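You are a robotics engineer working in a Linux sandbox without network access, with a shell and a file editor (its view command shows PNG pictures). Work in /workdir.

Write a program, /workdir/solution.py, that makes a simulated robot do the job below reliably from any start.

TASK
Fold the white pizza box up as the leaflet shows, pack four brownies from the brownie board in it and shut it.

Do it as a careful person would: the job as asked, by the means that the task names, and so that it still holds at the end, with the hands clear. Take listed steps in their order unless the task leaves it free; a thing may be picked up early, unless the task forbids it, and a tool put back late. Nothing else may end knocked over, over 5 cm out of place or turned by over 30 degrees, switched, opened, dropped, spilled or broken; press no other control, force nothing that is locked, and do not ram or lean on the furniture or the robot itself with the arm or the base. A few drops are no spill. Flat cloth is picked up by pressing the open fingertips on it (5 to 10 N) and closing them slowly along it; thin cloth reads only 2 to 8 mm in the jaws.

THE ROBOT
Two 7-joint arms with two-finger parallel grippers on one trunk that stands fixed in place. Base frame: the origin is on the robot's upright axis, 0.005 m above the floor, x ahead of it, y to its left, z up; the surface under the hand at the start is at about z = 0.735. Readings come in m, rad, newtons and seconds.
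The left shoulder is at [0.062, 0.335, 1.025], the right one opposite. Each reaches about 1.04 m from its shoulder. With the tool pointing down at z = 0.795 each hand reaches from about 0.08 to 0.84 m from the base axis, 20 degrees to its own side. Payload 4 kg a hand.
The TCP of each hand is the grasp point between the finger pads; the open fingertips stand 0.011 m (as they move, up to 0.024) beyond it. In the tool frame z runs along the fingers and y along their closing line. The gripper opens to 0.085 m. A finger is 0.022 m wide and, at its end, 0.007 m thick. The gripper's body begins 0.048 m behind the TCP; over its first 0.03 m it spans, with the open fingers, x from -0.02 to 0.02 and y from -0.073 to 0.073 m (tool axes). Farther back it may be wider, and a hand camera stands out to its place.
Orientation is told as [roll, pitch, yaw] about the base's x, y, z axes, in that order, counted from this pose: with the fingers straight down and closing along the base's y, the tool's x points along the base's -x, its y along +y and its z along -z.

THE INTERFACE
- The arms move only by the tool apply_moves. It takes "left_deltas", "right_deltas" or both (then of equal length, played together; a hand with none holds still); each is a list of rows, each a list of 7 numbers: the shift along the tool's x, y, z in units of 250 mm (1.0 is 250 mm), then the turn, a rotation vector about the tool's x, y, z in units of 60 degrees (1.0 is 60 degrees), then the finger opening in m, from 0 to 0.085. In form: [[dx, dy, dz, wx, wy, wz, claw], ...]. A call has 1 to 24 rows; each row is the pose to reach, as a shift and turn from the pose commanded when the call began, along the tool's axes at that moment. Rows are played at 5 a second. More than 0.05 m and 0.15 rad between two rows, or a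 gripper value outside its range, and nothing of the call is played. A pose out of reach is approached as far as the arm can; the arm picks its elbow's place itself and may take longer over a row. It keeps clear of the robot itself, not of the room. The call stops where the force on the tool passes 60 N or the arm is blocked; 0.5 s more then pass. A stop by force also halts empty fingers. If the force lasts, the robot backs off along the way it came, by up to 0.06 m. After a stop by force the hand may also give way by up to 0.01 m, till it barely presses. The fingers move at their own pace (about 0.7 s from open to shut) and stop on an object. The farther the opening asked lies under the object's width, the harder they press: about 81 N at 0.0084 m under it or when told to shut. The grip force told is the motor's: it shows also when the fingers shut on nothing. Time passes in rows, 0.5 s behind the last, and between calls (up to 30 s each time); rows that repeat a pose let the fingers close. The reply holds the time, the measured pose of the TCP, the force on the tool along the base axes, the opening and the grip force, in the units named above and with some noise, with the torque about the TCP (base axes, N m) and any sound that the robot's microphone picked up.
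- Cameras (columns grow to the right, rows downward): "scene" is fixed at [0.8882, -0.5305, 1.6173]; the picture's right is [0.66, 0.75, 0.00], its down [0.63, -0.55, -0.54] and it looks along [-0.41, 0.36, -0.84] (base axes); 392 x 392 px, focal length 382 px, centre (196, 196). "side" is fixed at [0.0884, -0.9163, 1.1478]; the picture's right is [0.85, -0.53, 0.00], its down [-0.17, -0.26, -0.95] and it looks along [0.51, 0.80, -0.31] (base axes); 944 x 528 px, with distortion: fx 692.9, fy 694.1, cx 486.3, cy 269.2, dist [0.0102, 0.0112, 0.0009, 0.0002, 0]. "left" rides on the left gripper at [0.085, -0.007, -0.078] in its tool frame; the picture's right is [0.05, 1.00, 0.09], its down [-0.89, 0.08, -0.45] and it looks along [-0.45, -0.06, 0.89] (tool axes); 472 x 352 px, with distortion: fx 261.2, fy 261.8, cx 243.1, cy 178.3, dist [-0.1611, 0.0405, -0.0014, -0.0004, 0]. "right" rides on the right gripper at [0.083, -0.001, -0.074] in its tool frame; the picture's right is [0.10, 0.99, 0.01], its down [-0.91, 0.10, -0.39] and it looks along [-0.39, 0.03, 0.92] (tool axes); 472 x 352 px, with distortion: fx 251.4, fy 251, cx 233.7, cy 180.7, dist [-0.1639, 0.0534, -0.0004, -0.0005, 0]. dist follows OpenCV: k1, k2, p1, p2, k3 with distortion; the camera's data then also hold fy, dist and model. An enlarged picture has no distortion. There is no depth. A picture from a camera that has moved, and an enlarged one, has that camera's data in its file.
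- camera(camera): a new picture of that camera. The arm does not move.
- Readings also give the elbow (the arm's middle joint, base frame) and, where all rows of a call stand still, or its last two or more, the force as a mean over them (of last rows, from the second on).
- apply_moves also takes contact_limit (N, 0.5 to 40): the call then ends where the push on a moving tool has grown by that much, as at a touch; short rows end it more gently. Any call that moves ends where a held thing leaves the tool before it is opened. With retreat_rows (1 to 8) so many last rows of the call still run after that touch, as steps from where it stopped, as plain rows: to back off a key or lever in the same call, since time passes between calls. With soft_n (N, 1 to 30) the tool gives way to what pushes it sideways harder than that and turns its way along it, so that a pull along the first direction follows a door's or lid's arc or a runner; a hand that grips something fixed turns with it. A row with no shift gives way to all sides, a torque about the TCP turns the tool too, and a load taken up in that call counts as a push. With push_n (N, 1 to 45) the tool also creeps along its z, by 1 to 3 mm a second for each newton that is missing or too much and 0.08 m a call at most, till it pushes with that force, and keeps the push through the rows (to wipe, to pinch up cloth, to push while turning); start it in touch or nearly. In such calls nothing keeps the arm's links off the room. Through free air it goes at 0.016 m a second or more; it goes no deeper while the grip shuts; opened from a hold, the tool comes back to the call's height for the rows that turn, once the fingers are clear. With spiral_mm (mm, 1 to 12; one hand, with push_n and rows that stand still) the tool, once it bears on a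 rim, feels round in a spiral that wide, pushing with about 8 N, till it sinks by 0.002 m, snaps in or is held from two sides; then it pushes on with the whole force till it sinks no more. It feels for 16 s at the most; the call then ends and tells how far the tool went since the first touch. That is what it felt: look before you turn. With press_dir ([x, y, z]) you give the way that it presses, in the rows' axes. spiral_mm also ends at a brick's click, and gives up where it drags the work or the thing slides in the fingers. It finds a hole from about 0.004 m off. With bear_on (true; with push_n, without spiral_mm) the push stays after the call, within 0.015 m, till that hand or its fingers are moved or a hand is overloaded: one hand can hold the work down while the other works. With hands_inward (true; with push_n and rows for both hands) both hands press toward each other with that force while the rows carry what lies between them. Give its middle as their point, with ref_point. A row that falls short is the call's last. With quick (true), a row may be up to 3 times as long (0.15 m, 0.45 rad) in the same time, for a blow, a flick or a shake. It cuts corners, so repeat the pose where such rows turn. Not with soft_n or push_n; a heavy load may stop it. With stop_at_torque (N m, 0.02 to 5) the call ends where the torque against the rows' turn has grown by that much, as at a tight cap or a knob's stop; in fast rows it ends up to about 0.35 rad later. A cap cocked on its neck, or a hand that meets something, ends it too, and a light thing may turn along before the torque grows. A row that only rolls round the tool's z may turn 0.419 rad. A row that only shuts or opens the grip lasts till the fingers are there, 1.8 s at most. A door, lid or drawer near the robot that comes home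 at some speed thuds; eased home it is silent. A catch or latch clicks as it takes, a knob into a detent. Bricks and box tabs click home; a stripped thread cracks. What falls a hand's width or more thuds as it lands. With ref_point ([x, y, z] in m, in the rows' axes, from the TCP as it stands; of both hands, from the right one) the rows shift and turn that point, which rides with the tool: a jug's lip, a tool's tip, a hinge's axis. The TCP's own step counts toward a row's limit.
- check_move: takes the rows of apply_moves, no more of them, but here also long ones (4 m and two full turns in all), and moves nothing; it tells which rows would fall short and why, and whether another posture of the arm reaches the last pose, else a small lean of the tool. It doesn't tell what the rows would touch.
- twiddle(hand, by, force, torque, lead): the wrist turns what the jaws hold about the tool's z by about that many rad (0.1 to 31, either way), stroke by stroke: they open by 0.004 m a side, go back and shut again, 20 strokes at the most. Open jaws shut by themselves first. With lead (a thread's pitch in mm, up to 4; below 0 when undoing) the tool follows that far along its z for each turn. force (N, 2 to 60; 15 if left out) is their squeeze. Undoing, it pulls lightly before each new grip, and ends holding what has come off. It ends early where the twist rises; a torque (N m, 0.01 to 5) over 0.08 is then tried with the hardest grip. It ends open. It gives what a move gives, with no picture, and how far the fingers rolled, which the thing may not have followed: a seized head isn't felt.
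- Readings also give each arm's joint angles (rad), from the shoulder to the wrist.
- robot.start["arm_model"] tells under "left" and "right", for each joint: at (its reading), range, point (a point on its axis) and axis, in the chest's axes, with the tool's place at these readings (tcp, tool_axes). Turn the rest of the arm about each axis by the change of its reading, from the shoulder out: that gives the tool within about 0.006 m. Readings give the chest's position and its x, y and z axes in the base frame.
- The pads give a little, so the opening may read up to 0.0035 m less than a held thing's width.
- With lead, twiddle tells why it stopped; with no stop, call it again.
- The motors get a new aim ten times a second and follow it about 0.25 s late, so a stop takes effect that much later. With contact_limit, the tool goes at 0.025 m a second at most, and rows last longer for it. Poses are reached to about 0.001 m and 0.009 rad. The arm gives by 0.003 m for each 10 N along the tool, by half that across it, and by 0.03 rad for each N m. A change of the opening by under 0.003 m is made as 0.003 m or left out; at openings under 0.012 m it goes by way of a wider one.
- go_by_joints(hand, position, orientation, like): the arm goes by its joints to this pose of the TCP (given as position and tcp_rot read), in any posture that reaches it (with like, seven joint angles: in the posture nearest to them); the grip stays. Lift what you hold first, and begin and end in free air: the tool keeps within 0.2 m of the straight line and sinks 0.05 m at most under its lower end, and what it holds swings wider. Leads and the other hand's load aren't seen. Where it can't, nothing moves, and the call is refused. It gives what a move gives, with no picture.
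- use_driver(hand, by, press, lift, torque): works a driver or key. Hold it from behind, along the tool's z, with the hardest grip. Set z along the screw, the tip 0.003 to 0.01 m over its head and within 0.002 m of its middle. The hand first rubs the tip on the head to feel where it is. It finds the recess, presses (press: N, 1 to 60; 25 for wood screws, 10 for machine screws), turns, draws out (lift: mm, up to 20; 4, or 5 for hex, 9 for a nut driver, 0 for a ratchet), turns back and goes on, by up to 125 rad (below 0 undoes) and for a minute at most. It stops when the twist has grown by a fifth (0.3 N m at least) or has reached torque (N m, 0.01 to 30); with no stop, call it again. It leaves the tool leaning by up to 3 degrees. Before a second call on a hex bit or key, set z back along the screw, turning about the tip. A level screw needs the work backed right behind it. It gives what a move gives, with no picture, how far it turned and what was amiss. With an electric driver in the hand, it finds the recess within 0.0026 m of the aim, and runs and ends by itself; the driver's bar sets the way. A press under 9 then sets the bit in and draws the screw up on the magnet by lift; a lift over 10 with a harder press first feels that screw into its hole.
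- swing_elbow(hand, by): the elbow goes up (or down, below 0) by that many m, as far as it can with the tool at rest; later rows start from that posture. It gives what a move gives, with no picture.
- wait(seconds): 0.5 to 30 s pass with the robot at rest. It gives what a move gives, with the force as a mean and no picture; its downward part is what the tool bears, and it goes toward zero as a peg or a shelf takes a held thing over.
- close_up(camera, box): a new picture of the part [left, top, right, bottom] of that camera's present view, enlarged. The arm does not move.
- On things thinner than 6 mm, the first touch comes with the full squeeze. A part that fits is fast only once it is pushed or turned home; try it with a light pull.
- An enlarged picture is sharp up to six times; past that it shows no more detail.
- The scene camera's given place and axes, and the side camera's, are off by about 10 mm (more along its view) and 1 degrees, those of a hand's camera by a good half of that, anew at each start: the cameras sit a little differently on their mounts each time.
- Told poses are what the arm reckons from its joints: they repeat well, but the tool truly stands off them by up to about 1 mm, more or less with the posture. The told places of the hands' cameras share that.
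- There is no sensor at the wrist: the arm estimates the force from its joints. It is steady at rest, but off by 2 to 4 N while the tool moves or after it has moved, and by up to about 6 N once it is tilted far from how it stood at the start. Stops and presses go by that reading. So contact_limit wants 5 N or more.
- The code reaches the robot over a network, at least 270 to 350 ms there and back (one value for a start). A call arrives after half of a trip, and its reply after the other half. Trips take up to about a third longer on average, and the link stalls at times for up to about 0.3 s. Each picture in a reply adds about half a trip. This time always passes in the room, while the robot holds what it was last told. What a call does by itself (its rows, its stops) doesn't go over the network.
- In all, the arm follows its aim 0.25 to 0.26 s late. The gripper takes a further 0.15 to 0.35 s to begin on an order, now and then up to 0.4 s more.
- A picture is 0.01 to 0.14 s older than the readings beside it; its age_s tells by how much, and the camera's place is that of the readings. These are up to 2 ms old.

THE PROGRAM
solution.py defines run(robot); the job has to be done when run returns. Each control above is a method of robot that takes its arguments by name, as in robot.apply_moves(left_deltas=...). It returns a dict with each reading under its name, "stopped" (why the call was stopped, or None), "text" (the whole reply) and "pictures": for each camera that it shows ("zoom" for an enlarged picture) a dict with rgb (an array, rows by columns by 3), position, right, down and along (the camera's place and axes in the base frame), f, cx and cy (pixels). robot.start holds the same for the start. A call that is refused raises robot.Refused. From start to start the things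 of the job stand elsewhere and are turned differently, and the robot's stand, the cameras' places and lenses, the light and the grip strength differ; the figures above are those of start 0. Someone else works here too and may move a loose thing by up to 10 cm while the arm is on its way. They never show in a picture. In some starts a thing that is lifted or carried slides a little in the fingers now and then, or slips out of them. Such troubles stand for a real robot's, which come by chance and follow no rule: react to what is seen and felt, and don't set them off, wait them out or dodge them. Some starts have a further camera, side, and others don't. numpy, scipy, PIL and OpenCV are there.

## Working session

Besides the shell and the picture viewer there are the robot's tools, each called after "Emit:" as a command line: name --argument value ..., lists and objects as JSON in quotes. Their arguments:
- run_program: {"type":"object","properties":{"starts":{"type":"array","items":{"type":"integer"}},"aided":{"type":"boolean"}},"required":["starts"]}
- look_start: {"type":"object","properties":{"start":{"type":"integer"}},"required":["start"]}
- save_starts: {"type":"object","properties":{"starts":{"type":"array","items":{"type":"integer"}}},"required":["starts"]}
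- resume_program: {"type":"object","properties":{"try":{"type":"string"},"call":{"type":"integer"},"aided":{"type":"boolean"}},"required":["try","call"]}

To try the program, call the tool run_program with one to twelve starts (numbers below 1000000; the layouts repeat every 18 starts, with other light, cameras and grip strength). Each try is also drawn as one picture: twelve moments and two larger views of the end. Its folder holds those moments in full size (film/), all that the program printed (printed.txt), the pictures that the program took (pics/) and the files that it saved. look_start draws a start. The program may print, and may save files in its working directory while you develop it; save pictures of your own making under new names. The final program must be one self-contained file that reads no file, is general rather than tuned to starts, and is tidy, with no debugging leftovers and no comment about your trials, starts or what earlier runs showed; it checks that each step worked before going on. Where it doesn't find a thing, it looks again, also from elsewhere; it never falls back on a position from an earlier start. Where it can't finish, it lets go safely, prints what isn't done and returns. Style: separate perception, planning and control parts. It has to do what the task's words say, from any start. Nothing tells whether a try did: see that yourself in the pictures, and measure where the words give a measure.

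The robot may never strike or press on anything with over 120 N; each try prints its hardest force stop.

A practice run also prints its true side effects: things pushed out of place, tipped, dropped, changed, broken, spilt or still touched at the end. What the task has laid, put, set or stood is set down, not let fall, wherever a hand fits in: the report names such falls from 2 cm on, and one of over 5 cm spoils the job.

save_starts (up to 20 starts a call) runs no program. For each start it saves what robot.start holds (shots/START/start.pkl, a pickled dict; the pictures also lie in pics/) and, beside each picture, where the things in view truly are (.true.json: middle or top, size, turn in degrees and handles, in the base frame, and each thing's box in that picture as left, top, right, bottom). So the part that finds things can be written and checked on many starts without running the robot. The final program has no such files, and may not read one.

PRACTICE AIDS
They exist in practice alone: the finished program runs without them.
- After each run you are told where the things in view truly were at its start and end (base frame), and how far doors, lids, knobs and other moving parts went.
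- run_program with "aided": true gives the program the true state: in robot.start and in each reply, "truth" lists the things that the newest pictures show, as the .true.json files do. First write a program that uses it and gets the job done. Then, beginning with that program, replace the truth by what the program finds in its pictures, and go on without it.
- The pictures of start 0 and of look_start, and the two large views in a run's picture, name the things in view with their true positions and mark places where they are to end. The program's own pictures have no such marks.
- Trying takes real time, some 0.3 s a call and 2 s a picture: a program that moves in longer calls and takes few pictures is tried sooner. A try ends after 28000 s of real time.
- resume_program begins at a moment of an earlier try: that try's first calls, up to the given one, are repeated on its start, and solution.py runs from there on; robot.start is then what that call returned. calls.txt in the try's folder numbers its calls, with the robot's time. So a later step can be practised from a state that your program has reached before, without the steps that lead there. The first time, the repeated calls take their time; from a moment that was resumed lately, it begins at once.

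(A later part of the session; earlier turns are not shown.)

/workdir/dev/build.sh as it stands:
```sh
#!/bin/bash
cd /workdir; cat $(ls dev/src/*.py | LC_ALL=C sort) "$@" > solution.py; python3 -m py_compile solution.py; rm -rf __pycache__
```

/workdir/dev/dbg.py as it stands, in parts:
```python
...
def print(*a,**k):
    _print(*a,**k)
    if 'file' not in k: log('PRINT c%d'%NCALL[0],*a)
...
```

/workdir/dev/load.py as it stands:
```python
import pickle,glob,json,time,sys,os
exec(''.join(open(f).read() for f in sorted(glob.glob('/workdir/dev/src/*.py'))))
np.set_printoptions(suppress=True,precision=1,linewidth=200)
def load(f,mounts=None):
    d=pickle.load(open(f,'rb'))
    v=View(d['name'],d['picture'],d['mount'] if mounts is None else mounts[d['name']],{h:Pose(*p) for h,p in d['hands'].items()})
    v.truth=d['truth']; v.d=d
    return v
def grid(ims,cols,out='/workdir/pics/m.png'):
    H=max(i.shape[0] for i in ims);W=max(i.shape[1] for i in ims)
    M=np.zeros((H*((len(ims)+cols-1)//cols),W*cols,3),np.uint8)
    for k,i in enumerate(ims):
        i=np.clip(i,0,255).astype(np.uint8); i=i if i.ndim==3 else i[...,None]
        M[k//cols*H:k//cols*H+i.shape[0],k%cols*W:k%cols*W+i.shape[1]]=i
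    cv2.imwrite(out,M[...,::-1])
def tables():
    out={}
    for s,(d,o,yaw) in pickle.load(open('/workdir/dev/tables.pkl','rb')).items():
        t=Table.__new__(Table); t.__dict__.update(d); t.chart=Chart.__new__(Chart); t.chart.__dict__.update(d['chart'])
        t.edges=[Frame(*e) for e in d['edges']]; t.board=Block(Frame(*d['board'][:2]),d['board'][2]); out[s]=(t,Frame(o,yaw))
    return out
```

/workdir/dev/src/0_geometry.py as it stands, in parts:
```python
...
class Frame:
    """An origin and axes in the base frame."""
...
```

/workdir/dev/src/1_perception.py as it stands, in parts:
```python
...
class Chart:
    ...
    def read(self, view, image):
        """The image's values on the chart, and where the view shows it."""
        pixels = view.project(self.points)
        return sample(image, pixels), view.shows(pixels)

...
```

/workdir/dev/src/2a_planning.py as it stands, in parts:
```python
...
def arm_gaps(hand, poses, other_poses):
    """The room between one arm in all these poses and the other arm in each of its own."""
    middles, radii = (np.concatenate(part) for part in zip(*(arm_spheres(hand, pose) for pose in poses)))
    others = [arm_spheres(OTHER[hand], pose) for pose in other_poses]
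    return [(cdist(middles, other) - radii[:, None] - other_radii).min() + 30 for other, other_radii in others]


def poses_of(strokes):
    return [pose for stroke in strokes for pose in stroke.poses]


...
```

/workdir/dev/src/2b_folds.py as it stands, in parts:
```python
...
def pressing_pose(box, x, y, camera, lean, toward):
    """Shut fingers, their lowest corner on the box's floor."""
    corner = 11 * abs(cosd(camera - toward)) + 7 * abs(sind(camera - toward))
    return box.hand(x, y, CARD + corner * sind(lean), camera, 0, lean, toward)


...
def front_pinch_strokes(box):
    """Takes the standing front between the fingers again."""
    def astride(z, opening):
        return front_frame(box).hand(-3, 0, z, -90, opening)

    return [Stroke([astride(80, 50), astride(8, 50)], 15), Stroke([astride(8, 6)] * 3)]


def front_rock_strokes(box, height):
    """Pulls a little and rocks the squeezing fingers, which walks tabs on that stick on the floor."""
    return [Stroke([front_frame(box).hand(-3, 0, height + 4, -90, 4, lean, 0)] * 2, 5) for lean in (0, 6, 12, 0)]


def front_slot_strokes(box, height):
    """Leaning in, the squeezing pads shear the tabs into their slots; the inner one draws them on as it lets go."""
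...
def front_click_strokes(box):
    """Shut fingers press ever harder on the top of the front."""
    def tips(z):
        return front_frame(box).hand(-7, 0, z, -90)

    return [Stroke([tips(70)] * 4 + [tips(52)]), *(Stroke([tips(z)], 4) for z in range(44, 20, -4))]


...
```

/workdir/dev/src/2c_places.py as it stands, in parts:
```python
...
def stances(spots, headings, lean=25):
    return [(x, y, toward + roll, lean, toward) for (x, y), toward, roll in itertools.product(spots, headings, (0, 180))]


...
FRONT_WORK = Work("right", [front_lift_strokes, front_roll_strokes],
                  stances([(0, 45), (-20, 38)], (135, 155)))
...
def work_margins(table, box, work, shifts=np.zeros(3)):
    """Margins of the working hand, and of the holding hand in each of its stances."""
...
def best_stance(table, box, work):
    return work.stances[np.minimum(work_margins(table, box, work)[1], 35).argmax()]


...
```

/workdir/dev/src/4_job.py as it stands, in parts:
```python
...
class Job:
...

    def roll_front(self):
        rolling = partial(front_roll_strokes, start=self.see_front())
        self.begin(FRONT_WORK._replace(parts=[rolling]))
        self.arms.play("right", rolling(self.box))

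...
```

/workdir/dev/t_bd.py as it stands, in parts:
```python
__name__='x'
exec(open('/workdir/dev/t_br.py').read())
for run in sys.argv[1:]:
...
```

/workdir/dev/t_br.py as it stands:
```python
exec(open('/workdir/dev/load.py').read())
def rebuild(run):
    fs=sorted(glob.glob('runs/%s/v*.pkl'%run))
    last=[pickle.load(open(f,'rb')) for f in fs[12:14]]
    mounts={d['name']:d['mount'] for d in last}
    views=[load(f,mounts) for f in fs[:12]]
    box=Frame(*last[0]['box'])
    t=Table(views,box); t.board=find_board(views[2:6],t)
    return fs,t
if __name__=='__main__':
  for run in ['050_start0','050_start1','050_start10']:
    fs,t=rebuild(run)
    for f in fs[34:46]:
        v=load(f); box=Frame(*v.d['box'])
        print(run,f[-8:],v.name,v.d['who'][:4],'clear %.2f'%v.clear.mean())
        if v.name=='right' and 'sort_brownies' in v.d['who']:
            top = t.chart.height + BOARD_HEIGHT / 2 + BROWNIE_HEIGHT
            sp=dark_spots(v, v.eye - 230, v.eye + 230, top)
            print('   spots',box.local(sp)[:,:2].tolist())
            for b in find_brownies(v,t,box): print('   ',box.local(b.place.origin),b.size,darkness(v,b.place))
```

```bash
cd /workdir && cat > dev/t_gap.py <<'EOF'
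__name__='x'
exec(open('/workdir/dev/t_br.py').read())
seat=lambda box:front_pinch_strokes(box)+front_rock_strokes(box,8)+front_slot_strokes(box,8)+front_click_strokes(box)
for run in ['103_start45','103_start49','100_start0','103_start6','103_start17','103_start38','103_start40','103_start44']:
    fs,t=rebuild(run)
    d=[d for d in (pickle.load(open(f,'rb')) for f in fs[30:52]) if 'roll_front' in d['who'] and 'begin' in d['who']][0]
    box=Frame(*d['box'])
    W=FRONT_WORK._replace(parts=[front_roll_strokes]); st=best_stance(t,box,W)
    hold=[pressing_pose(box,*s) for s in W.stances]
    print(run[-9:],box.origin[:2].round(),round(box.yaw),W.stances.index(st),'roll',np.round(work_margins(t,box,W)[1]).astype(int),'seat',np.round(arm_gaps('right',poses_of(seat(box)),hold)).astype(int))
print(W.stances)
EOF
python3 dev/t_gap.py
```

```text
3_start45 [520. 186.] -94 0 roll [40  7 41 19 50 -8 47  3] seat [40 18 37 21 53  7 37 17]
3_start49 [452. 221.] -95 2 roll [22  7 35 19 29 -8 43  3] seat [47 18 37 21 53  7 37 17]
00_start0 [501.  89.] -85 0 roll [48  7 41 19 52 -8 47  3] seat [47 18 37 21 53  7 37 17]
03_start6 [511. 181.] -95 0 roll [41  7 41 19 49 -8 47  3] seat [42 18 37 21 53  7 37 17]
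3_start17 [499. 180.] -95 0 roll [39  7 41 19 48 -8 47  3] seat [47 18 37 21 53  7 37 17]
3_start38 [433. 255.] -104 6 roll [-38 -38 -21 -21 -31 -31 -14 -14] seat [26 18 37 21 32  7 37 17]
3_start40 [511. 165.] -94 0 roll [47  7 41 19 52 -8 47  3] seat [47 18 37 21 53  7 37 17]
3_start44 [519. 171.] -95 0 roll [44  7 41 19 52 -8 47  3] seat [44 18 37 21 53  7 37 17]
[(0, 45, 135, 25, 135), (0, 45, 315, 25, 135), (0, 45, 155, 25, 155), (0, 45, 335, 25, 155), (-20, 38, 135, 25, 135), (-20, 38, 315, 25, 135), (-20, 38, 155, 25, 155), (-20, 38, 335, 25, 155)]
```

```bash
cd /workdir && dev/build.sh dev/dbg.py dev/run_a.py && cat dev/run_a.py dev/sum.py && python3 -c "import solution"
```

```text
_init=Job.__init__
def init(s,r): _init(s,r); JOB[0]=s
Job.__init__=init
_run=run
def run(robot):
    try: _run(Counted(robot))
    except Exception as e:
        print('CRASH',e); log(traceback.format_exc()[-900:])
    log('END',' '.join('%s=%d'%kv for kv in sorted(SEEN.items())))
import sys,glob,re
for r in sorted(glob.glob('/workdir/runs/%s_start*'%sys.argv[1]),key=lambda r:int(r.split('start')[1])):
    L=open(r+'/log.txt').read().split('\n')
    print(r.split('_')[-1],'|'.join(l.replace('PRINT ','').replace('Trying again: ','')[:70] for l in L if l.startswith('PRINT')),*[l for l in L if l.startswith('END')])
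```

Emit:
run_program --starts '[54,55,61,64,66,69,56,57]' --aided true

```text
start 54: the program ran to its end; ended at 931 s after 418 calls; force stops 0; side effects: brownie broken; brownie broken; picture: runs/117_start54/film.png
truly, at the start (base frame, m): white pizza box middle [0.529, 0.042, 0.737], turned 9.0 degrees; brownie middle [0.517, -0.35, 0.76], turned 29.0 degrees; white pizza box inside top [0.529, 0.044, 0.738], turned 9.0 degrees; brownie middle [0.427, -0.301, 0.76], turned -126.0 degrees; brownie middle [0.353, -0.324, 0.76], turned -2.0 degrees; brownie middle [0.408, -0.396, 0.76], turned 85.0 degrees; brownie board middle [0.426, -0.348, 0.741], turned -57.0 degrees; white pizza box left side middle [0.422, 0.025, 0.737], turned to 0.0 degrees (shut 90.0, open 0.0); white pizza box left front ear middle [0.439, -0.074, 0.737], turned to -0.0 degrees (shut 90.0, open 0.0); white pizza box left back ear middle [0.407, 0.122, 0.737], turned to 0.0 degrees (shut 90.0, open 0.0); white pizza box front wall middle [0.545, -0.055, 0.737], turned to -0.0 degrees (shut 90.0, open 0.0); white pizza box back wall middle [0.513, 0.14, 0.737], turned to -0.0 degrees (shut 90.0, open 0.0); white pizza box wall top middle [0.549, -0.079, 0.737], turned to -0.0 degrees (shut 90.0, open 0.0); white pizza box left lid wing middle [0.401, 0.218, 0.737], turned to 0.0 degrees (shut 90.0, open 0.0); white pizza box inner wall middle [0.553, -0.103, 0.737], turned to 0.0 degrees (shut 90.0, open 0.0); white pizza box lid middle [0.499, 0.231, 0.737], turned to 0.0 degrees (shut 90.0, open 0.0)
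truly, at the end (base frame, m): white pizza box middle [0.506, 0.1, 0.737], turned 1.0 degrees; brownie middle [0.47, 0.136, 0.751], turned 91.0 degrees; white pizza box inside top [0.506, 0.102, 0.738], turned 1.0 degrees; brownie middle [0.54, 0.136, 0.751], turned -90.0 degrees; brownie middle [0.471, 0.076, 0.751], turned 1.0 degrees; brownie middle [0.542, 0.077, 0.751], turned 1.0 degrees; brownie board middle [0.426, -0.348, 0.741], turned -57.0 degrees; white pizza box back wall middle [0.505, 0.178, 0.759], turned to 87.3 degrees (shut 90.0, open 0.0); white pizza box left back ear middle [0.443, 0.173, 0.758], turned to 89.6 degrees (shut 90.0, open 0.0); white pizza box right back ear middle [0.567, 0.174, 0.758], turned to 89.6 degrees (shut 90.0, open 0.0); white pizza box wall top middle [0.507, 0.027, 0.78], turned to 84.3 degrees (shut 90.0, open 0.0); white pizza box front wall middle [0.507, 0.023, 0.759], turned to 89.3 degrees (shut 90.0, open 0.0); white pizza box lid middle [0.506, 0.107, 0.777], turned to 95.4 degrees (shut 90.0, open 0.0); white pizza box left front ear middle [0.447, 0.026, 0.759], turned to 89.5 degrees (shut 90.0, open 0.0); white pizza box inner wall middle [0.506, 0.031, 0.759], turned to 94.7 degrees (shut 90.0, open 0.0); white pizza box lid flap middle [0.506, 0.035, 0.756], turned to 84.2 degrees (shut 90.0, open 0.0)
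truly, parts that move: white pizza box left side turns from 90 (shut) to 0 (open) degrees: 0 at the start, 0 to 141.2 on the way, 89.6 at the end; white pizza box left front ear turns from 90 (shut) to 0 (open) degrees: -0 at the start, -14.4 to 144.3 on the way, 89.5 at the end; white pizza box left back ear turns from 90 (shut) to 0 (open) degrees: 0 at the start, -14.3 to 171.8 on the way, 89.6 at the end; white pizza box front wall turns from 90 (shut) to 0 (open) degrees: -0 at the start, -0 to 91.5 on the way, 89.3 at the end; white pizza box back wall turns from 90 (shut) to 0 (open) degrees: -0 at the start, -0.5 to 88.5 on the way, 87.3 at the end; white pizza box wall top turns from 90 (shut) to 0 (open) degrees: -0 at the start, -0 to 98.7 on the way, 84.3 at the end; white pizza box left lid wing turns from 90 (shut) to 0 (open) degrees: 0 at the start, 0 to 172 on the way, 91.6 at the end; white pizza box inner wall turns from 90 (shut) to 0 (open) degrees: 0 at the start, 0 to 109.2 on the way, 94.7 at the end
Trying again: the brownie has left the fingers.
The box is folded, packed and shut.

start 55: the program ran to its end; ended at 989 s after 460 calls; force stops 0; side effects: brownie broken; picture: runs/117_start55/film.png
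truly, at the start (base frame, m): white pizza box middle [0.596, 0.148, 0.742], turned -106.0 degrees; brownie middle [0.547, -0.199, 0.765], turned -112.0 degrees; white pizza box inside top [0.598, 0.147, 0.743], turned -106.0 degrees; brownie middle [0.508, -0.282, 0.765], turned -115.0 degrees; brownie middle [0.492, -0.153, 0.765], turned 117.0 degrees; brownie middle [0.406, -0.209, 0.765], turned 57.0 degrees; brownie board middle [0.494, -0.2, 0.746], turned -39.0 degrees; white pizza box front wall middle [0.501, 0.174, 0.742], turned to -0.0 degrees (shut 90.0, open 0.0); white pizza box wall top middle [0.477, 0.181, 0.742], turned to -0.0 degrees (shut 90.0, open 0.0); white pizza box inner wall middle [0.454, 0.188, 0.742], turned to 0.0 degrees (shut 90.0, open 0.0); white pizza box left front ear middle [0.529, 0.279, 0.742], turned to -0.0 degrees (shut 90.0, open 0.0); white pizza box right front ear middle [0.47, 0.071, 0.742], turned to -0.0 degrees (shut 90.0, open 0.0); white pizza box left side middle [0.625, 0.252, 0.742], turned to 0.0 degrees (shut 90.0, open 0.0); white pizza box right side middle [0.567, 0.044, 0.742], turned to 0.0 degrees (shut 90.0, open 0.0); white pizza box back wall middle [0.691, 0.121, 0.742], turned to -0.0 degrees (shut 90.0, open 0.0); white pizza box left back ear middle [0.719, 0.225, 0.742], turned to 0.0 degrees (shut 90.0, open 0.0)
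truly, at the end (base frame, m): white pizza box middle [0.481, 0.187, 0.742], turned -21.0 degrees; brownie middle [0.462, 0.233, 0.756], turned -111.0 degrees; white pizza box inside top [0.482, 0.189, 0.743], turned -21.0 degrees; brownie middle [0.527, 0.208, 0.756], turned 69.0 degrees; brownie middle [0.438, 0.173, 0.756], turned 69.0 degrees; brownie middle [0.505, 0.151, 0.756], turned -111.0 degrees; white pizza box wall top middle [0.455, 0.119, 0.786], turned to 80.4 degrees (shut 90.0, open 0.0); white pizza box right front ear middle [0.511, 0.098, 0.764], turned to 89.5 degrees (shut 90.0, open 0.0); white pizza box lid middle [0.484, 0.194, 0.782], turned to 94.7 degrees (shut 90.0, open 0.0); white pizza box inner wall middle [0.457, 0.122, 0.765], turned to 98.6 degrees (shut 90.0, open 0.0); white pizza box front wall middle [0.454, 0.116, 0.764], turned to 89.4 degrees (shut 90.0, open 0.0); white pizza box lid flap middle [0.458, 0.126, 0.763], turned to 84.8 degrees (shut 90.0, open 0.0); white pizza box right lid wing middle [0.559, 0.163, 0.766], turned to 91.5 degrees (shut 90.0, open 0.0); white pizza box right side middle [0.562, 0.157, 0.764], turned to 89.5 degrees (shut 90.0, open 0.0); white pizza box left back ear middle [0.449, 0.278, 0.764], turned to 89.7 degrees (shut 90.0, open 0.0); white pizza box back wall middle [0.509, 0.26, 0.764], turned to 87.2 degrees (shut 90.0, open 0.0)
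truly, parts that move: white pizza box front wall turns from 90 (shut) to 0 (open) degrees: -0 at the start, -0 to 91.4 on the way, 89.4 at the end; white pizza box wall top turns from 90 (shut) to 0 (open) degrees: -0 at the start, -0 to 98.4 on the way, 80.4 at the end; white pizza box inner wall turns from 90 (shut) to 0 (open) degrees: 0 at the start, 0 to 108.6 on the way, 98.6 at the end; white pizza box left front ear turns from 90 (shut) to 0 (open) degrees: -0 at the start, -11.1 to 141 on the way, 89.5 at the end; white pizza box right front ear turns from 90 (shut) to 0 (open) degrees: -0 at the start, -12.6 to 143.2 on the way, 89.5 at the end; white pizza box left side turns from 90 (shut) to 0 (open) degrees: 0 at the start, 0 to 139.7 on the way, 89.5 at the end; white pizza box right side turns from 90 (shut) to 0 (open) degrees: 0 at the start, 0 to 140.4 on the way, 89.5 at the end; white pizza box back wall turns from 90 (shut) to 0 (open) degrees: -0 at the start, -0.3 to 88.5 on the way, 87.2 at the end
Trying again: the brownie slips in the fingers.
Trying again: the brownie slips in the fingers.
Trying again: the lid isn't shut.
Stopped: the lid isn't shut. Not done: shutting the box.

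start 61: the program ran to its end; ended at 859 s after 390 calls; force stops 0; side effects: none; picture: runs/117_start61/film.png
truly, at the start (base frame, m): white pizza box middle [0.49, 0.038, 0.746], turned -55.0 degrees; brownie middle [0.427, -0.333, 0.769], turned -6.0 degrees; white pizza box inside top [0.492, 0.039, 0.747], turned -55.0 degrees; brownie middle [0.356, -0.279, 0.769], turned 161.0 degrees; brownie middle [0.483, -0.262, 0.769], turned -172.0 degrees; brownie middle [0.437, -0.191, 0.769], turned -93.0 degrees; white pizza box front wall middle [0.41, -0.019, 0.746], turned to -0.0 degrees (shut 90.0, open 0.0); white pizza box wall top middle [0.39, -0.033, 0.746], turned to -0.0 degrees (shut 90.0, open 0.0); white pizza box inner wall middle [0.37, -0.047, 0.746], turned to 0.0 degrees (shut 90.0, open 0.0); white pizza box left front ear middle [0.346, 0.068, 0.746], turned to -0.0 degrees (shut 90.0, open 0.0); white pizza box left side middle [0.428, 0.127, 0.746], turned to 0.0 degrees (shut 90.0, open 0.0); white pizza box right front ear middle [0.471, -0.108, 0.746], turned to -0.0 degrees (shut 90.0, open 0.0); brownie board middle [0.44, -0.275, 0.751], turned 143.0 degrees; white pizza box right side middle [0.553, -0.05, 0.746], turned to 0.0 degrees (shut 90.0, open 0.0); white pizza box back wall middle [0.571, 0.095, 0.746], turned to -0.0 degrees (shut 90.0, open 0.0); white pizza box left back ear middle [0.508, 0.183, 0.746], turned to 0.0 degrees (shut 90.0, open 0.0)
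truly, at the end (base frame, m): white pizza box middle [0.491, 0.111, 0.746], turned 0.0 degrees; brownie middle [0.457, 0.147, 0.76], turned -90.0 degrees; white pizza box inside top [0.491, 0.113, 0.747], turned 0.0 degrees; brownie middle [0.527, 0.147, 0.76], turned 0.0 degrees; brownie middle [0.457, 0.087, 0.76], turned 180.0 degrees; brownie middle [0.526, 0.087, 0.76], turned 180.0 degrees; brownie board middle [0.44, -0.275, 0.751], turned 143.0 degrees; white pizza box back wall middle [0.492, 0.189, 0.768], turned to 87.3 degrees (shut 90.0, open 0.0); white pizza box left back ear middle [0.429, 0.185, 0.768], turned to 89.5 degrees (shut 90.0, open 0.0); white pizza box right back ear middle [0.554, 0.184, 0.768], turned to 89.7 degrees (shut 90.0, open 0.0); white pizza box lid middle [0.491, 0.118, 0.786], turned to 95.4 degrees (shut 90.0, open 0.0); white pizza box wall top middle [0.491, 0.037, 0.79], turned to 80.0 degrees (shut 90.0, open 0.0); white pizza box front wall middle [0.491, 0.034, 0.768], turned to 89.4 degrees (shut 90.0, open 0.0); white pizza box left lid wing middle [0.409, 0.117, 0.769], turned to 91.0 degrees (shut 90.0, open 0.0); white pizza box inner wall middle [0.491, 0.041, 0.769], turned to 98.9 degrees (shut 90.0, open 0.0); box leaflet middle [0.765, -0.44, 0.877], turned -109.0 degrees
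truly, parts that move: white pizza box front wall turns from 90 (shut) to 0 (open) degrees: -0 at the start, -0 to 91.3 on the way, 89.4 at the end; white pizza box wall top turns from 90 (shut) to 0 (open) degrees: -0 at the start, -0 to 97.8 on the way, 80 at the end; white pizza box inner wall turns from 90 (shut) to 0 (open) degrees: 0 at the start, 0 to 109.5 on the way, 98.9 at the end; white pizza box left front ear turns from 90 (shut) to 0 (open) degrees: -0 at the start, -18.8 to 142.4 on the way, 89.5 at the end; white pizza box left side turns from 90 (shut) to 0 (open) degrees: 0 at the start, 0 to 142.7 on the way, 89.6 at the end; white pizza box right front ear turns from 90 (shut) to 0 (open) degrees: -0 at the start, -13 to 142.3 on the way, 89.5 at the end; white pizza box right side turns from 90 (shut) to 0 (open) degrees: 0 at the start, 0 to 140.6 on the way, 89.6 at the end; white pizza box back wall turns from 90 (shut) to 0 (open) degrees: -0 at the start, -0.4 to 90.5 on the way, 87.3 at the end
The box is folded, packed and shut.

start 64: the program ran to its end; ended at 342 s after 155 calls; force stops 0; side effects: none; picture: runs/117_start64/film.png
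truly, at the start (base frame, m): white pizza box middle [0.558, 0.07, 0.732], turned -117.0 degrees; brownie middle [0.51, -0.238, 0.757], turned -116.0 degrees; white pizza box inside top [0.56, 0.069, 0.733], turned -117.0 degrees; brownie middle [0.589, -0.336, 0.757], turned 118.0 degrees; brownie middle [0.426, -0.309, 0.757], turned 129.0 degrees; brownie middle [0.483, -0.401, 0.757], turned 131.0 degrees; white pizza box right front ear middle [0.42, 0.019, 0.732], turned to -0.0 degrees (shut 90.0, open 0.0); white pizza box inner wall middle [0.427, 0.136, 0.732], turned to 0.0 degrees (shut 90.0, open 0.0); white pizza box wall top middle [0.449, 0.125, 0.732], turned to -0.0 degrees (shut 90.0, open 0.0); white pizza box front wall middle [0.471, 0.114, 0.732], turned to -0.0 degrees (shut 90.0, open 0.0); white pizza box right side middle [0.51, -0.027, 0.732], turned to 0.0 degrees (shut 90.0, open 0.0); brownie board middle [0.508, -0.313, 0.737], turned 34.0 degrees; white pizza box right back ear middle [0.597, -0.071, 0.732], turned to 0.0 degrees (shut 90.0, open 0.0); white pizza box left front ear middle [0.518, 0.211, 0.732], turned to -0.0 degrees (shut 90.0, open 0.0); white pizza box back wall middle [0.646, 0.025, 0.732], turned to -0.0 degrees (shut 90.0, open 0.0); white pizza box left side middle [0.607, 0.166, 0.732], turned to 0.0 degrees (shut 90.0, open 0.0)
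truly, at the end (base frame, m): white pizza box middle [0.558, 0.07, 0.732], turned -117.0 degrees; brownie middle [0.51, -0.238, 0.757], turned -116.0 degrees; white pizza box inside top [0.56, 0.069, 0.733], turned -117.0 degrees; brownie middle [0.589, -0.336, 0.757], turned 118.0 degrees; brownie middle [0.426, -0.309, 0.757], turned 129.0 degrees; brownie middle [0.483, -0.401, 0.757], turned 131.0 degrees; white pizza box left side middle [0.607, 0.166, 0.732], turned to 0.0 degrees (shut 90.0, open 0.0); white pizza box right back ear middle [0.597, -0.071, 0.732], turned to 0.0 degrees (shut 90.0, open 0.0); white pizza box right lid wing middle [0.687, -0.106, 0.732], turned to 0.0 degrees (shut 90.0, open 0.0); white pizza box left back ear middle [0.694, 0.122, 0.732], turned to 0.0 degrees (shut 90.0, open 0.0); white pizza box left front ear middle [0.518, 0.211, 0.732], turned to 0.0 degrees (shut 90.0, open 0.0); white pizza box back wall middle [0.646, 0.025, 0.732], turned to 0.0 degrees (shut 90.0, open 0.0); white pizza box right side middle [0.509, -0.027, 0.732], turned to 0.0 degrees (shut 90.0, open 0.0); white pizza box lid middle [0.729, -0.017, 0.732], turned to -0.0 degrees (shut 90.0, open 0.0); white pizza box front wall middle [0.471, 0.114, 0.732], turned to 0.0 degrees (shut 90.0, open 0.0); white pizza box wall top middle [0.449, 0.125, 0.732], turned to -0.0 degrees (shut 90.0, open 0.0)
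truly, parts that move: white pizza box right front ear turns from 90 (shut) to 0 (open) degrees: -0 at the start, -0 to -0 on the way, -0 at the end; white pizza box inner wall turns from 90 (shut) to 0 (open) degrees: 0 at the start, 0 to 0 on the way, -0 at the end; white pizza box wall top turns from 90 (shut) to 0 (open) degrees: -0 at the start, -0 to -0 on the way, -0 at the end; white pizza box front wall turns from 90 (shut) to 0 (open) degrees: -0 at the start, -0 to -0 on the way, 0 at the end; white pizza box right side turns from 90 (shut) to 0 (open) degrees: 0 at the start, 0 to 0 on the way, 0 at the end; white pizza box right back ear turns from 90 (shut) to 0 (open) degrees: 0 at the start, 0 to 0 on the way, 0 at the end; white pizza box left front ear turns from 90 (shut) to 0 (open) degrees: -0 at the start, -0 to -0 on the way, 0 at the end; white pizza box back wall turns from 90 (shut) to 0 (open) degrees: -0 at the start, -0 to -0 on the way, 0 at the end
Trying again: a side wall doesn't stand.
Trying again: a side wall doesn't stand.
Trying again: a side wall doesn't stand.
Trying again: a side wall doesn't stand.
Stopped: a side wall doesn't stand. Not done: raising the side walls, folding the ears in, locking the front wall, raising the lid, folding the lid's flaps, packing the brownies, shutting the box.

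start 66: the program ran to its end; ended at 890 s after 411 calls; force stops 0; side effects: none; picture: runs/117_start66/film.png
truly, at the start (base frame, m): white pizza box middle [0.452, 0.145, 0.75], turned -70.0 degrees; brownie middle [0.512, -0.245, 0.773], turned -44.0 degrees; white pizza box inside top [0.453, 0.146, 0.752], turned -70.0 degrees; brownie middle [0.548, -0.108, 0.773], turned -62.0 degrees; brownie middle [0.475, -0.09, 0.773], turned 179.0 degrees; brownie middle [0.422, -0.172, 0.773], turned -33.0 degrees; white pizza box front wall middle [0.359, 0.112, 0.75], turned to -0.0 degrees (shut 90.0, open 0.0); white pizza box right side middle [0.488, 0.044, 0.75], turned to 0.0 degrees (shut 90.0, open 0.0); white pizza box wall top middle [0.336, 0.104, 0.75], turned to -0.0 degrees (shut 90.0, open 0.0); white pizza box back wall middle [0.544, 0.179, 0.75], turned to -0.0 degrees (shut 90.0, open 0.0); white pizza box left side middle [0.415, 0.247, 0.75], turned to 0.0 degrees (shut 90.0, open 0.0); white pizza box inner wall middle [0.313, 0.095, 0.75], turned to -0.0 degrees (shut 90.0, open 0.0); white pizza box right front ear middle [0.394, 0.01, 0.75], turned to -0.0 degrees (shut 90.0, open 0.0); brownie board middle [0.499, -0.161, 0.755], turned 73.0 degrees; white pizza box left front ear middle [0.321, 0.213, 0.75], turned to -0.0 degrees (shut 90.0, open 0.0); white pizza box right back ear middle [0.58, 0.077, 0.75], turned to 0.0 degrees (shut 90.0, open 0.0)
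truly, at the end (base frame, m): white pizza box middle [0.449, 0.184, 0.75], turned -30.0 degrees; brownie middle [0.438, 0.234, 0.765], turned -30.0 degrees; white pizza box inside top [0.45, 0.185, 0.752], turned -30.0 degrees; brownie middle [0.498, 0.198, 0.765], turned -30.0 degrees; brownie middle [0.408, 0.181, 0.765], turned -30.0 degrees; brownie middle [0.468, 0.145, 0.765], turned 150.0 degrees; white pizza box left back ear middle [0.432, 0.278, 0.772], turned to 89.4 degrees (shut 90.0, open 0.0); brownie board middle [0.499, -0.161, 0.755], turned 73.0 degrees; white pizza box back wall middle [0.488, 0.251, 0.772], turned to 87.2 degrees (shut 90.0, open 0.0); white pizza box lid middle [0.453, 0.19, 0.79], turned to 95.3 degrees (shut 90.0, open 0.0); white pizza box right back ear middle [0.54, 0.217, 0.772], turned to 89.3 degrees (shut 90.0, open 0.0); white pizza box left lid wing middle [0.38, 0.229, 0.774], turned to 88.1 degrees (shut 90.0, open 0.0); white pizza box left side middle [0.374, 0.226, 0.772], turned to 90.1 degrees (shut 90.0, open 0.0); white pizza box right lid wing middle [0.523, 0.147, 0.774], turned to 89.8 degrees (shut 90.0, open 0.0); white pizza box right side middle [0.525, 0.141, 0.772], turned to 89.9 degrees (shut 90.0, open 0.0); white pizza box wall top middle [0.413, 0.12, 0.794], turned to 82.7 degrees (shut 90.0, open 0.0)
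truly, parts that move: white pizza box front wall turns from 90 (shut) to 0 (open) degrees: -0 at the start, -0 to 91.6 on the way, 89.4 at the end; white pizza box right side turns from 90 (shut) to 0 (open) degrees: 0 at the start, 0 to 140.7 on the way, 89.9 at the end; white pizza box wall top turns from 90 (shut) to 0 (open) degrees: -0 at the start, -0 to 98.7 on the way, 82.7 at the end; white pizza box back wall turns from 90 (shut) to 0 (open) degrees: -0 at the start, -0.5 to 88.4 on the way, 87.2 at the end; white pizza box left side turns from 90 (shut) to 0 (open) degrees: 0 at the start, 0 to 142.9 on the way, 90.1 at the end; white pizza box inner wall turns from 90 (shut) to 0 (open) degrees: -0 at the start, -0 to 111.8 on the way, 96.3 at the end; white pizza box right front ear turns from 90 (shut) to 0 (open) degrees: -0 at the start, -13.4 to 141.5 on the way, 89.5 at the end; white pizza box left front ear turns from 90 (shut) to 0 (open) degrees: -0 at the start, -19.2 to 142.3 on the way, 89.5 at the end
The box is folded, packed and shut.

start 69: the program ran to its end; ended at 910 s after 411 calls; force stops 0; side effects: none; picture: runs/117_start69/film.png
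truly, at the start (base frame, m): white pizza box middle [0.482, 0.128, 0.741], turned 10.0 degrees; brownie middle [0.586, -0.201, 0.765], turned 129.0 degrees; white pizza box inside top [0.482, 0.129, 0.742], turned 10.0 degrees; brownie middle [0.454, -0.223, 0.765], turned -31.0 degrees; brownie middle [0.483, -0.138, 0.765], turned -109.0 degrees; brownie middle [0.545, -0.27, 0.765], turned -23.0 degrees; white pizza box front wall middle [0.498, 0.031, 0.741], turned to -0.0 degrees (shut 90.0, open 0.0); white pizza box right side middle [0.589, 0.146, 0.741], turned to 0.0 degrees (shut 90.0, open 0.0); white pizza box right front ear middle [0.605, 0.047, 0.741], turned to -0.0 degrees (shut 90.0, open 0.0); white pizza box wall top middle [0.502, 0.006, 0.741], turned to -0.0 degrees (shut 90.0, open 0.0); white pizza box inner wall middle [0.507, -0.018, 0.741], turned to 0.0 degrees (shut 90.0, open 0.0); brownie board middle [0.515, -0.214, 0.745], turned -113.0 degrees; white pizza box back wall middle [0.466, 0.224, 0.741], turned to -0.0 degrees (shut 90.0, open 0.0); white pizza box right back ear middle [0.572, 0.242, 0.741], turned to 0.0 degrees (shut 90.0, open 0.0); white pizza box left side middle [0.375, 0.11, 0.741], turned to 0.0 degrees (shut 90.0, open 0.0); white pizza box left front ear middle [0.392, 0.011, 0.741], turned to -0.0 degrees (shut 90.0, open 0.0)
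truly, at the end (base frame, m): white pizza box middle [0.454, 0.169, 0.741], turned -31.0 degrees; brownie middle [0.443, 0.218, 0.756], turned -31.0 degrees; white pizza box inside top [0.455, 0.17, 0.742], turned -31.0 degrees; brownie middle [0.504, 0.183, 0.756], turned -30.0 degrees; brownie middle [0.413, 0.166, 0.756], turned -120.0 degrees; brownie middle [0.474, 0.131, 0.756], turned 149.0 degrees; brownie board middle [0.515, -0.214, 0.745], turned -113.0 degrees; white pizza box left back ear middle [0.438, 0.264, 0.762], turned to 89.5 degrees (shut 90.0, open 0.0); white pizza box back wall middle [0.493, 0.236, 0.763], turned to 87.2 degrees (shut 90.0, open 0.0); white pizza box lid middle [0.458, 0.175, 0.781], turned to 95.1 degrees (shut 90.0, open 0.0); white pizza box left lid wing middle [0.386, 0.214, 0.765], turned to 91.5 degrees (shut 90.0, open 0.0); white pizza box right back ear middle [0.545, 0.2, 0.762], turned to 89.5 degrees (shut 90.0, open 0.0); white pizza box left side middle [0.379, 0.213, 0.763], turned to 89.6 degrees (shut 90.0, open 0.0); white pizza box right lid wing middle [0.527, 0.131, 0.765], turned to 89.9 degrees (shut 90.0, open 0.0); white pizza box right side middle [0.529, 0.125, 0.763], turned to 89.6 degrees (shut 90.0, open 0.0); white pizza box wall top middle [0.417, 0.105, 0.784], turned to 84.9 degrees (shut 90.0, open 0.0)
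truly, parts that move: white pizza box front wall turns from 90 (shut) to 0 (open) degrees: -0 at the start, -0 to 90.6 on the way, 89.3 at the end; white pizza box right side turns from 90 (shut) to 0 (open) degrees: 0 at the start, 0 to 139.7 on the way, 89.6 at the end; white pizza box right front ear turns from 90 (shut) to 0 (open) degrees: -0 at the start, -11.2 to 140.5 on the way, 89.5 at the end; white pizza box wall top turns from 90 (shut) to 0 (open) degrees: -0 at the start, -0 to 98.5 on the way, 84.9 at the end; white pizza box inner wall turns from 90 (shut) to 0 (open) degrees: 0 at the start, 0 to 109.4 on the way, 94.1 at the end; white pizza box back wall turns from 90 (shut) to 0 (open) degrees: -0 at the start, -0.4 to 87.4 on the way, 87.2 at the end; white pizza box right back ear turns from 90 (shut) to 0 (open) degrees: 0 at the start, -11.1 to 172 on the way, 89.5 at the end; white pizza box left side turns from 90 (shut) to 0 (open) degrees: 0 at the start, 0 to 140.7 on the way, 89.6 at the end
The box is folded, packed and shut.

start 56: the program ran to its end; ended at 827 s after 392 calls; force stops 0; side effects: none; picture: runs/117_start56/film.png
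truly, at the start (base frame, m): white pizza box middle [0.477, 0.198, 0.736], turned -92.0 degrees; brownie middle [0.445, -0.04, 0.761], turned -142.0 degrees; white pizza box inside top [0.479, 0.198, 0.737], turned -92.0 degrees; brownie middle [0.418, -0.147, 0.761], turned 60.0 degrees; brownie middle [0.503, -0.207, 0.761], turned -26.0 degrees; brownie middle [0.539, -0.077, 0.761], turned -102.0 degrees; brownie board middle [0.472, -0.126, 0.741], turned 67.0 degrees; box leaflet middle [0.759, -0.16, 0.867], turned -87.0 degrees; white pizza box back wall middle [0.575, 0.194, 0.736], turned to -0.0 degrees (shut 90.0, open 0.0); white pizza box left side middle [0.481, 0.306, 0.736], turned to 0.0 degrees (shut 90.0, open 0.0); white pizza box right side middle [0.473, 0.09, 0.736], turned to 0.0 degrees (shut 90.0, open 0.0); white pizza box left back ear middle [0.579, 0.302, 0.736], turned to 0.0 degrees (shut 90.0, open 0.0); white pizza box front wall middle [0.379, 0.202, 0.736], turned to -0.0 degrees (shut 90.0, open 0.0); white pizza box right back ear middle [0.57, 0.086, 0.736], turned to 0.0 degrees (shut 90.0, open 0.0); white pizza box wall top middle [0.354, 0.203, 0.736], turned to -0.0 degrees (shut 90.0, open 0.0); white pizza box left front ear middle [0.381, 0.31, 0.736], turned to -0.0 degrees (shut 90.0, open 0.0)
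truly, at the end (base frame, m): white pizza box middle [0.453, 0.207, 0.736], turned -30.0 degrees; brownie middle [0.442, 0.257, 0.751], turned 60.0 degrees; white pizza box inside top [0.454, 0.209, 0.737], turned -30.0 degrees; brownie middle [0.502, 0.221, 0.751], turned -30.0 degrees; brownie middle [0.411, 0.204, 0.751], turned -120.0 degrees; brownie middle [0.472, 0.169, 0.751], turned -120.0 degrees; white pizza box left back ear middle [0.436, 0.302, 0.758], turned to 89.5 degrees (shut 90.0, open 0.0); white pizza box back wall middle [0.492, 0.275, 0.758], turned to 87.3 degrees (shut 90.0, open 0.0); brownie board middle [0.472, -0.126, 0.741], turned 67.0 degrees; white pizza box lid middle [0.456, 0.214, 0.776], turned to 95.4 degrees (shut 90.0, open 0.0); white pizza box right back ear middle [0.543, 0.24, 0.758], turned to 89.5 degrees (shut 90.0, open 0.0); white pizza box left lid wing middle [0.385, 0.253, 0.759], turned to 91.0 degrees (shut 90.0, open 0.0); white pizza box left side middle [0.378, 0.251, 0.758], turned to 89.6 degrees (shut 90.0, open 0.0); box leaflet middle [0.759, -0.16, 0.867], turned -87.0 degrees; white pizza box right lid wing middle [0.526, 0.171, 0.759], turned to 90.9 degrees (shut 90.0, open 0.0); white pizza box right side middle [0.528, 0.164, 0.758], turned to 89.6 degrees (shut 90.0, open 0.0)
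truly, parts that move: white pizza box back wall turns from 90 (shut) to 0 (open) degrees: -0 at the start, -0.6 to 88.4 on the way, 87.3 at the end; white pizza box left side turns from 90 (shut) to 0 (open) degrees: 0 at the start, 0 to 142 on the way, 89.6 at the end; white pizza box right side turns from 90 (shut) to 0 (open) degrees: 0 at the start, 0 to 140.1 on the way, 89.6 at the end; white pizza box left back ear turns from 90 (shut) to 0 (open) degrees: 0 at the start, -16.9 to 172 on the way, 89.5 at the end; white pizza box front wall turns from 90 (shut) to 0 (open) degrees: -0 at the start, -0 to 91.5 on the way, 89.3 at the end; white pizza box right back ear turns from 90 (shut) to 0 (open) degrees: 0 at the start, -12.1 to 171.3 on the way, 89.5 at the end; white pizza box wall top turns from 90 (shut) to 0 (open) degrees: -0 at the start, -0 to 98.6 on the way, 84.7 at the end; white pizza box left front ear turns from 90 (shut) to 0 (open) degrees: -0 at the start, -16.9 to 142.2 on the way, 89.5 at the end
The box is folded, packed and shut.

start 57: the program ran to its end; ended at 385 s after 173 calls; force stops 0; side effects: none; picture: runs/117_start57/film.png
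truly, at the start (base frame, m): white pizza box middle [0.438, 0.161, 0.736], turned -123.0 degrees; brownie middle [0.463, -0.33, 0.759], turned -173.0 degrees; white pizza box inside top [0.44, 0.16, 0.738], turned -123.0 degrees; brownie middle [0.361, -0.271, 0.759], turned 143.0 degrees; brownie middle [0.448, -0.215, 0.759], turned 20.0 degrees; brownie middle [0.513, -0.262, 0.759], turned 167.0 degrees; white pizza box back wall middle [0.521, 0.108, 0.736], turned to -0.0 degrees (shut 90.0, open 0.0); white pizza box lid middle [0.6, 0.058, 0.736], turned to 0.0 degrees (shut 90.0, open 0.0); white pizza box right back ear middle [0.463, 0.018, 0.736], turned to 0.0 degrees (shut 90.0, open 0.0); white pizza box left back ear middle [0.579, 0.2, 0.736], turned to 0.0 degrees (shut 90.0, open 0.0); white pizza box right lid wing middle [0.549, -0.026, 0.736], turned to 0.0 degrees (shut 90.0, open 0.0); white pizza box left lid wing middle [0.655, 0.14, 0.736], turned to 0.0 degrees (shut 90.0, open 0.0); white pizza box right side middle [0.38, 0.07, 0.736], turned to 0.0 degrees (shut 90.0, open 0.0); brownie board middle [0.46, -0.28, 0.741], turned 135.0 degrees; white pizza box lid flap middle [0.674, 0.011, 0.736], turned to 0.0 degrees (shut 90.0, open 0.0); white pizza box left side middle [0.497, 0.252, 0.736], turned to 0.0 degrees (shut 90.0, open 0.0)
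truly, at the end (base frame, m): white pizza box middle [0.519, 0.147, 0.736], turned -95.0 degrees; brownie middle [0.463, -0.33, 0.759], turned -173.0 degrees; white pizza box inside top [0.521, 0.147, 0.738], turned -95.0 degrees; brownie middle [0.361, -0.271, 0.759], turned 143.0 degrees; brownie middle [0.448, -0.215, 0.759], turned 20.0 degrees; brownie middle [0.513, -0.262, 0.759], turned 167.0 degrees; white pizza box left back ear middle [0.624, 0.228, 0.758], turned to -0.9 degrees (shut 90.0, open 0.0); white pizza box left side middle [0.527, 0.236, 0.758], turned to 81.6 degrees (shut 90.0, open 0.0); white pizza box right back ear middle [0.607, 0.031, 0.737], turned to 0.2 degrees (shut 90.0, open 0.0); white pizza box right side middle [0.51, 0.039, 0.736], turned to 0.2 degrees (shut 90.0, open 0.0); white pizza box right lid wing middle [0.704, 0.033, 0.736], turned to 0.1 degrees (shut 90.0, open 0.0); white pizza box back wall middle [0.617, 0.139, 0.736], turned to 0.0 degrees (shut 90.0, open 0.0); white pizza box left front ear middle [0.427, 0.245, 0.758], turned to -0.8 degrees (shut 90.0, open 0.0); white pizza box left lid wing middle [0.721, 0.228, 0.736], turned to 0.0 degrees (shut 90.0, open 0.0); white pizza box lid middle [0.709, 0.131, 0.736], turned to -0.0 degrees (shut 90.0, open 0.0); white pizza box right front ear middle [0.41, 0.048, 0.737], turned to 0.3 degrees (shut 90.0, open 0.0)
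truly, parts that move: white pizza box back wall turns from 90 (shut) to 0 (open) degrees: -0 at the start, -0.4 to -0 on the way, 0 at the end; white pizza box lid turns from 90 (shut) to 0 (open) degrees: 0 at the start, 0 to 0.1 on the way, -0 at the end; white pizza box right back ear turns from 90 (shut) to 0 (open) degrees: 0 at the start, 0 to 0.2 on the way, 0.2 at the end; white pizza box left back ear turns from 90 (shut) to 0 (open) degrees: 0 at the start, -10.3 to 0 on the way, -0.9 at the end; white pizza box right lid wing turns from 90 (shut) to 0 (open) degrees: 0 at the start, 0 to 0.1 on the way, 0.1 at the end; white pizza box left lid wing turns from 90 (shut) to 0 (open) degrees: 0 at the start, 0 to 0 on the way, 0 at the end; white pizza box right side turns from 90 (shut) to 0 (open) degrees: 0 at the start, 0 to 0.2 on the way, 0.2 at the end; white pizza box lid flap turns from 90 (shut) to 0 (open) degrees: 0 at the start, 0 to 0 on the way, 0 at the end
Trying again: a side wall doesn't stand.
Trying again: a side wall doesn't stand.
Trying again: a side wall doesn't stand.
Trying again: a side wall doesn't stand.
Stopped: a side wall doesn't stand. Not done: raising the side walls, folding the ears in, locking the front wall, raising the lid, folding the lid's flaps, packing the brownies, shutting the box.
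```

```bash
cd /workdir && ls dev dev/src && wc -l dev/src/* && python3 dev/sum.py 117
```

```text
dev:
build.sh
dbg.py
ed.py
last.sh
lg.py
lib0.py
lib1.py
load.py
mont.py
pt.py
pts.py
resume.py
run_a.py
run_b.py
show.py
src
sum.py
surveys.pkl
t1.py
t_bd.py
t_blank.py
t_board.py
t_br.py
t_charts.py
t_col.py
t_ear.py
t_gap.py
t_lid.py
t_plan.py
t_table.py
tables.pkl

dev/src:
0_geometry.py
1_perception.py
1b_things.py
2a_planning.py
2b_folds.py
2c_places.py
3_control.py
4_job.py
  180 dev/src/0_geometry.py
  329 dev/src/1_perception.py
  202 dev/src/1b_things.py
  129 dev/src/2a_planning.py
  309 dev/src/2b_folds.py
  157 dev/src/2c_places.py
  132 dev/src/3_control.py
  425 dev/src/4_job.py
 1863 total
start54 c317 the brownie has left the fingers.|c418 The box is folded, packed and shut. END BW=86 FW=89 IW=94 L=95 LBE=89 LF=84 LFE=89 LLW=92 LS=88 RBE=89 RFE=89 RLW=92 RS=88 WT=84
start55 c340 the brownie slips in the fingers.|c361 the brownie slips in the fingers.|c434 the lid isn't shut.|c458 Stopped: the lid isn't shut. Not done: shutting the box. END BW=86 FW=90 IW=98 L=93 LBE=89 LF=85 LFE=89 LLW=92 LS=88 RBE=89 RFE=89 RLW=93 RS=88 WT=80
start56 c392 The box is folded, packed and shut. END BW=87 FW=89 IW=94 L=95 LBE=89 LF=84 LFE=89 LLW=92 LS=89 RBE=89 RFE=89 RLW=92 RS=89 WT=84
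start57 c79 a side wall doesn't stand.|c102 a side wall doesn't stand.|c125 a side wall doesn't stand.|c148 a side wall doesn't stand.|c171 Stopped: a side wall doesn't stand. Not done: raising the side wa END LS=81
start61 c390 The box is folded, packed and shut. END BW=86 FW=89 IW=98 L=94 LBE=89 LF=85 LFE=89 LLW=92 LS=89 RBE=89 RFE=89 RLW=92 RS=89 WT=80
start64 c51 a side wall doesn't stand.|c76 a side wall doesn't stand.|c101 a side wall doesn't stand.|c127 a side wall doesn't stand.|c153 Stopped: a side wall doesn't stand. Not done: raising the side wa END 
start66 c411 The box is folded, packed and shut. END BW=88 FW=88 IW=96 L=94 LBE=89 LF=85 LFE=89 LLW=88 LS=90 RBE=89 RFE=89 RLW=89 RS=90 WT=82
start69 c411 The box is folded, packed and shut. END BW=86 FW=89 IW=93 L=95 LBE=89 LF=84 LFE=89 LLW=92 LS=88 RBE=89 RFE=89 RLW=90 RS=88 WT=85
```

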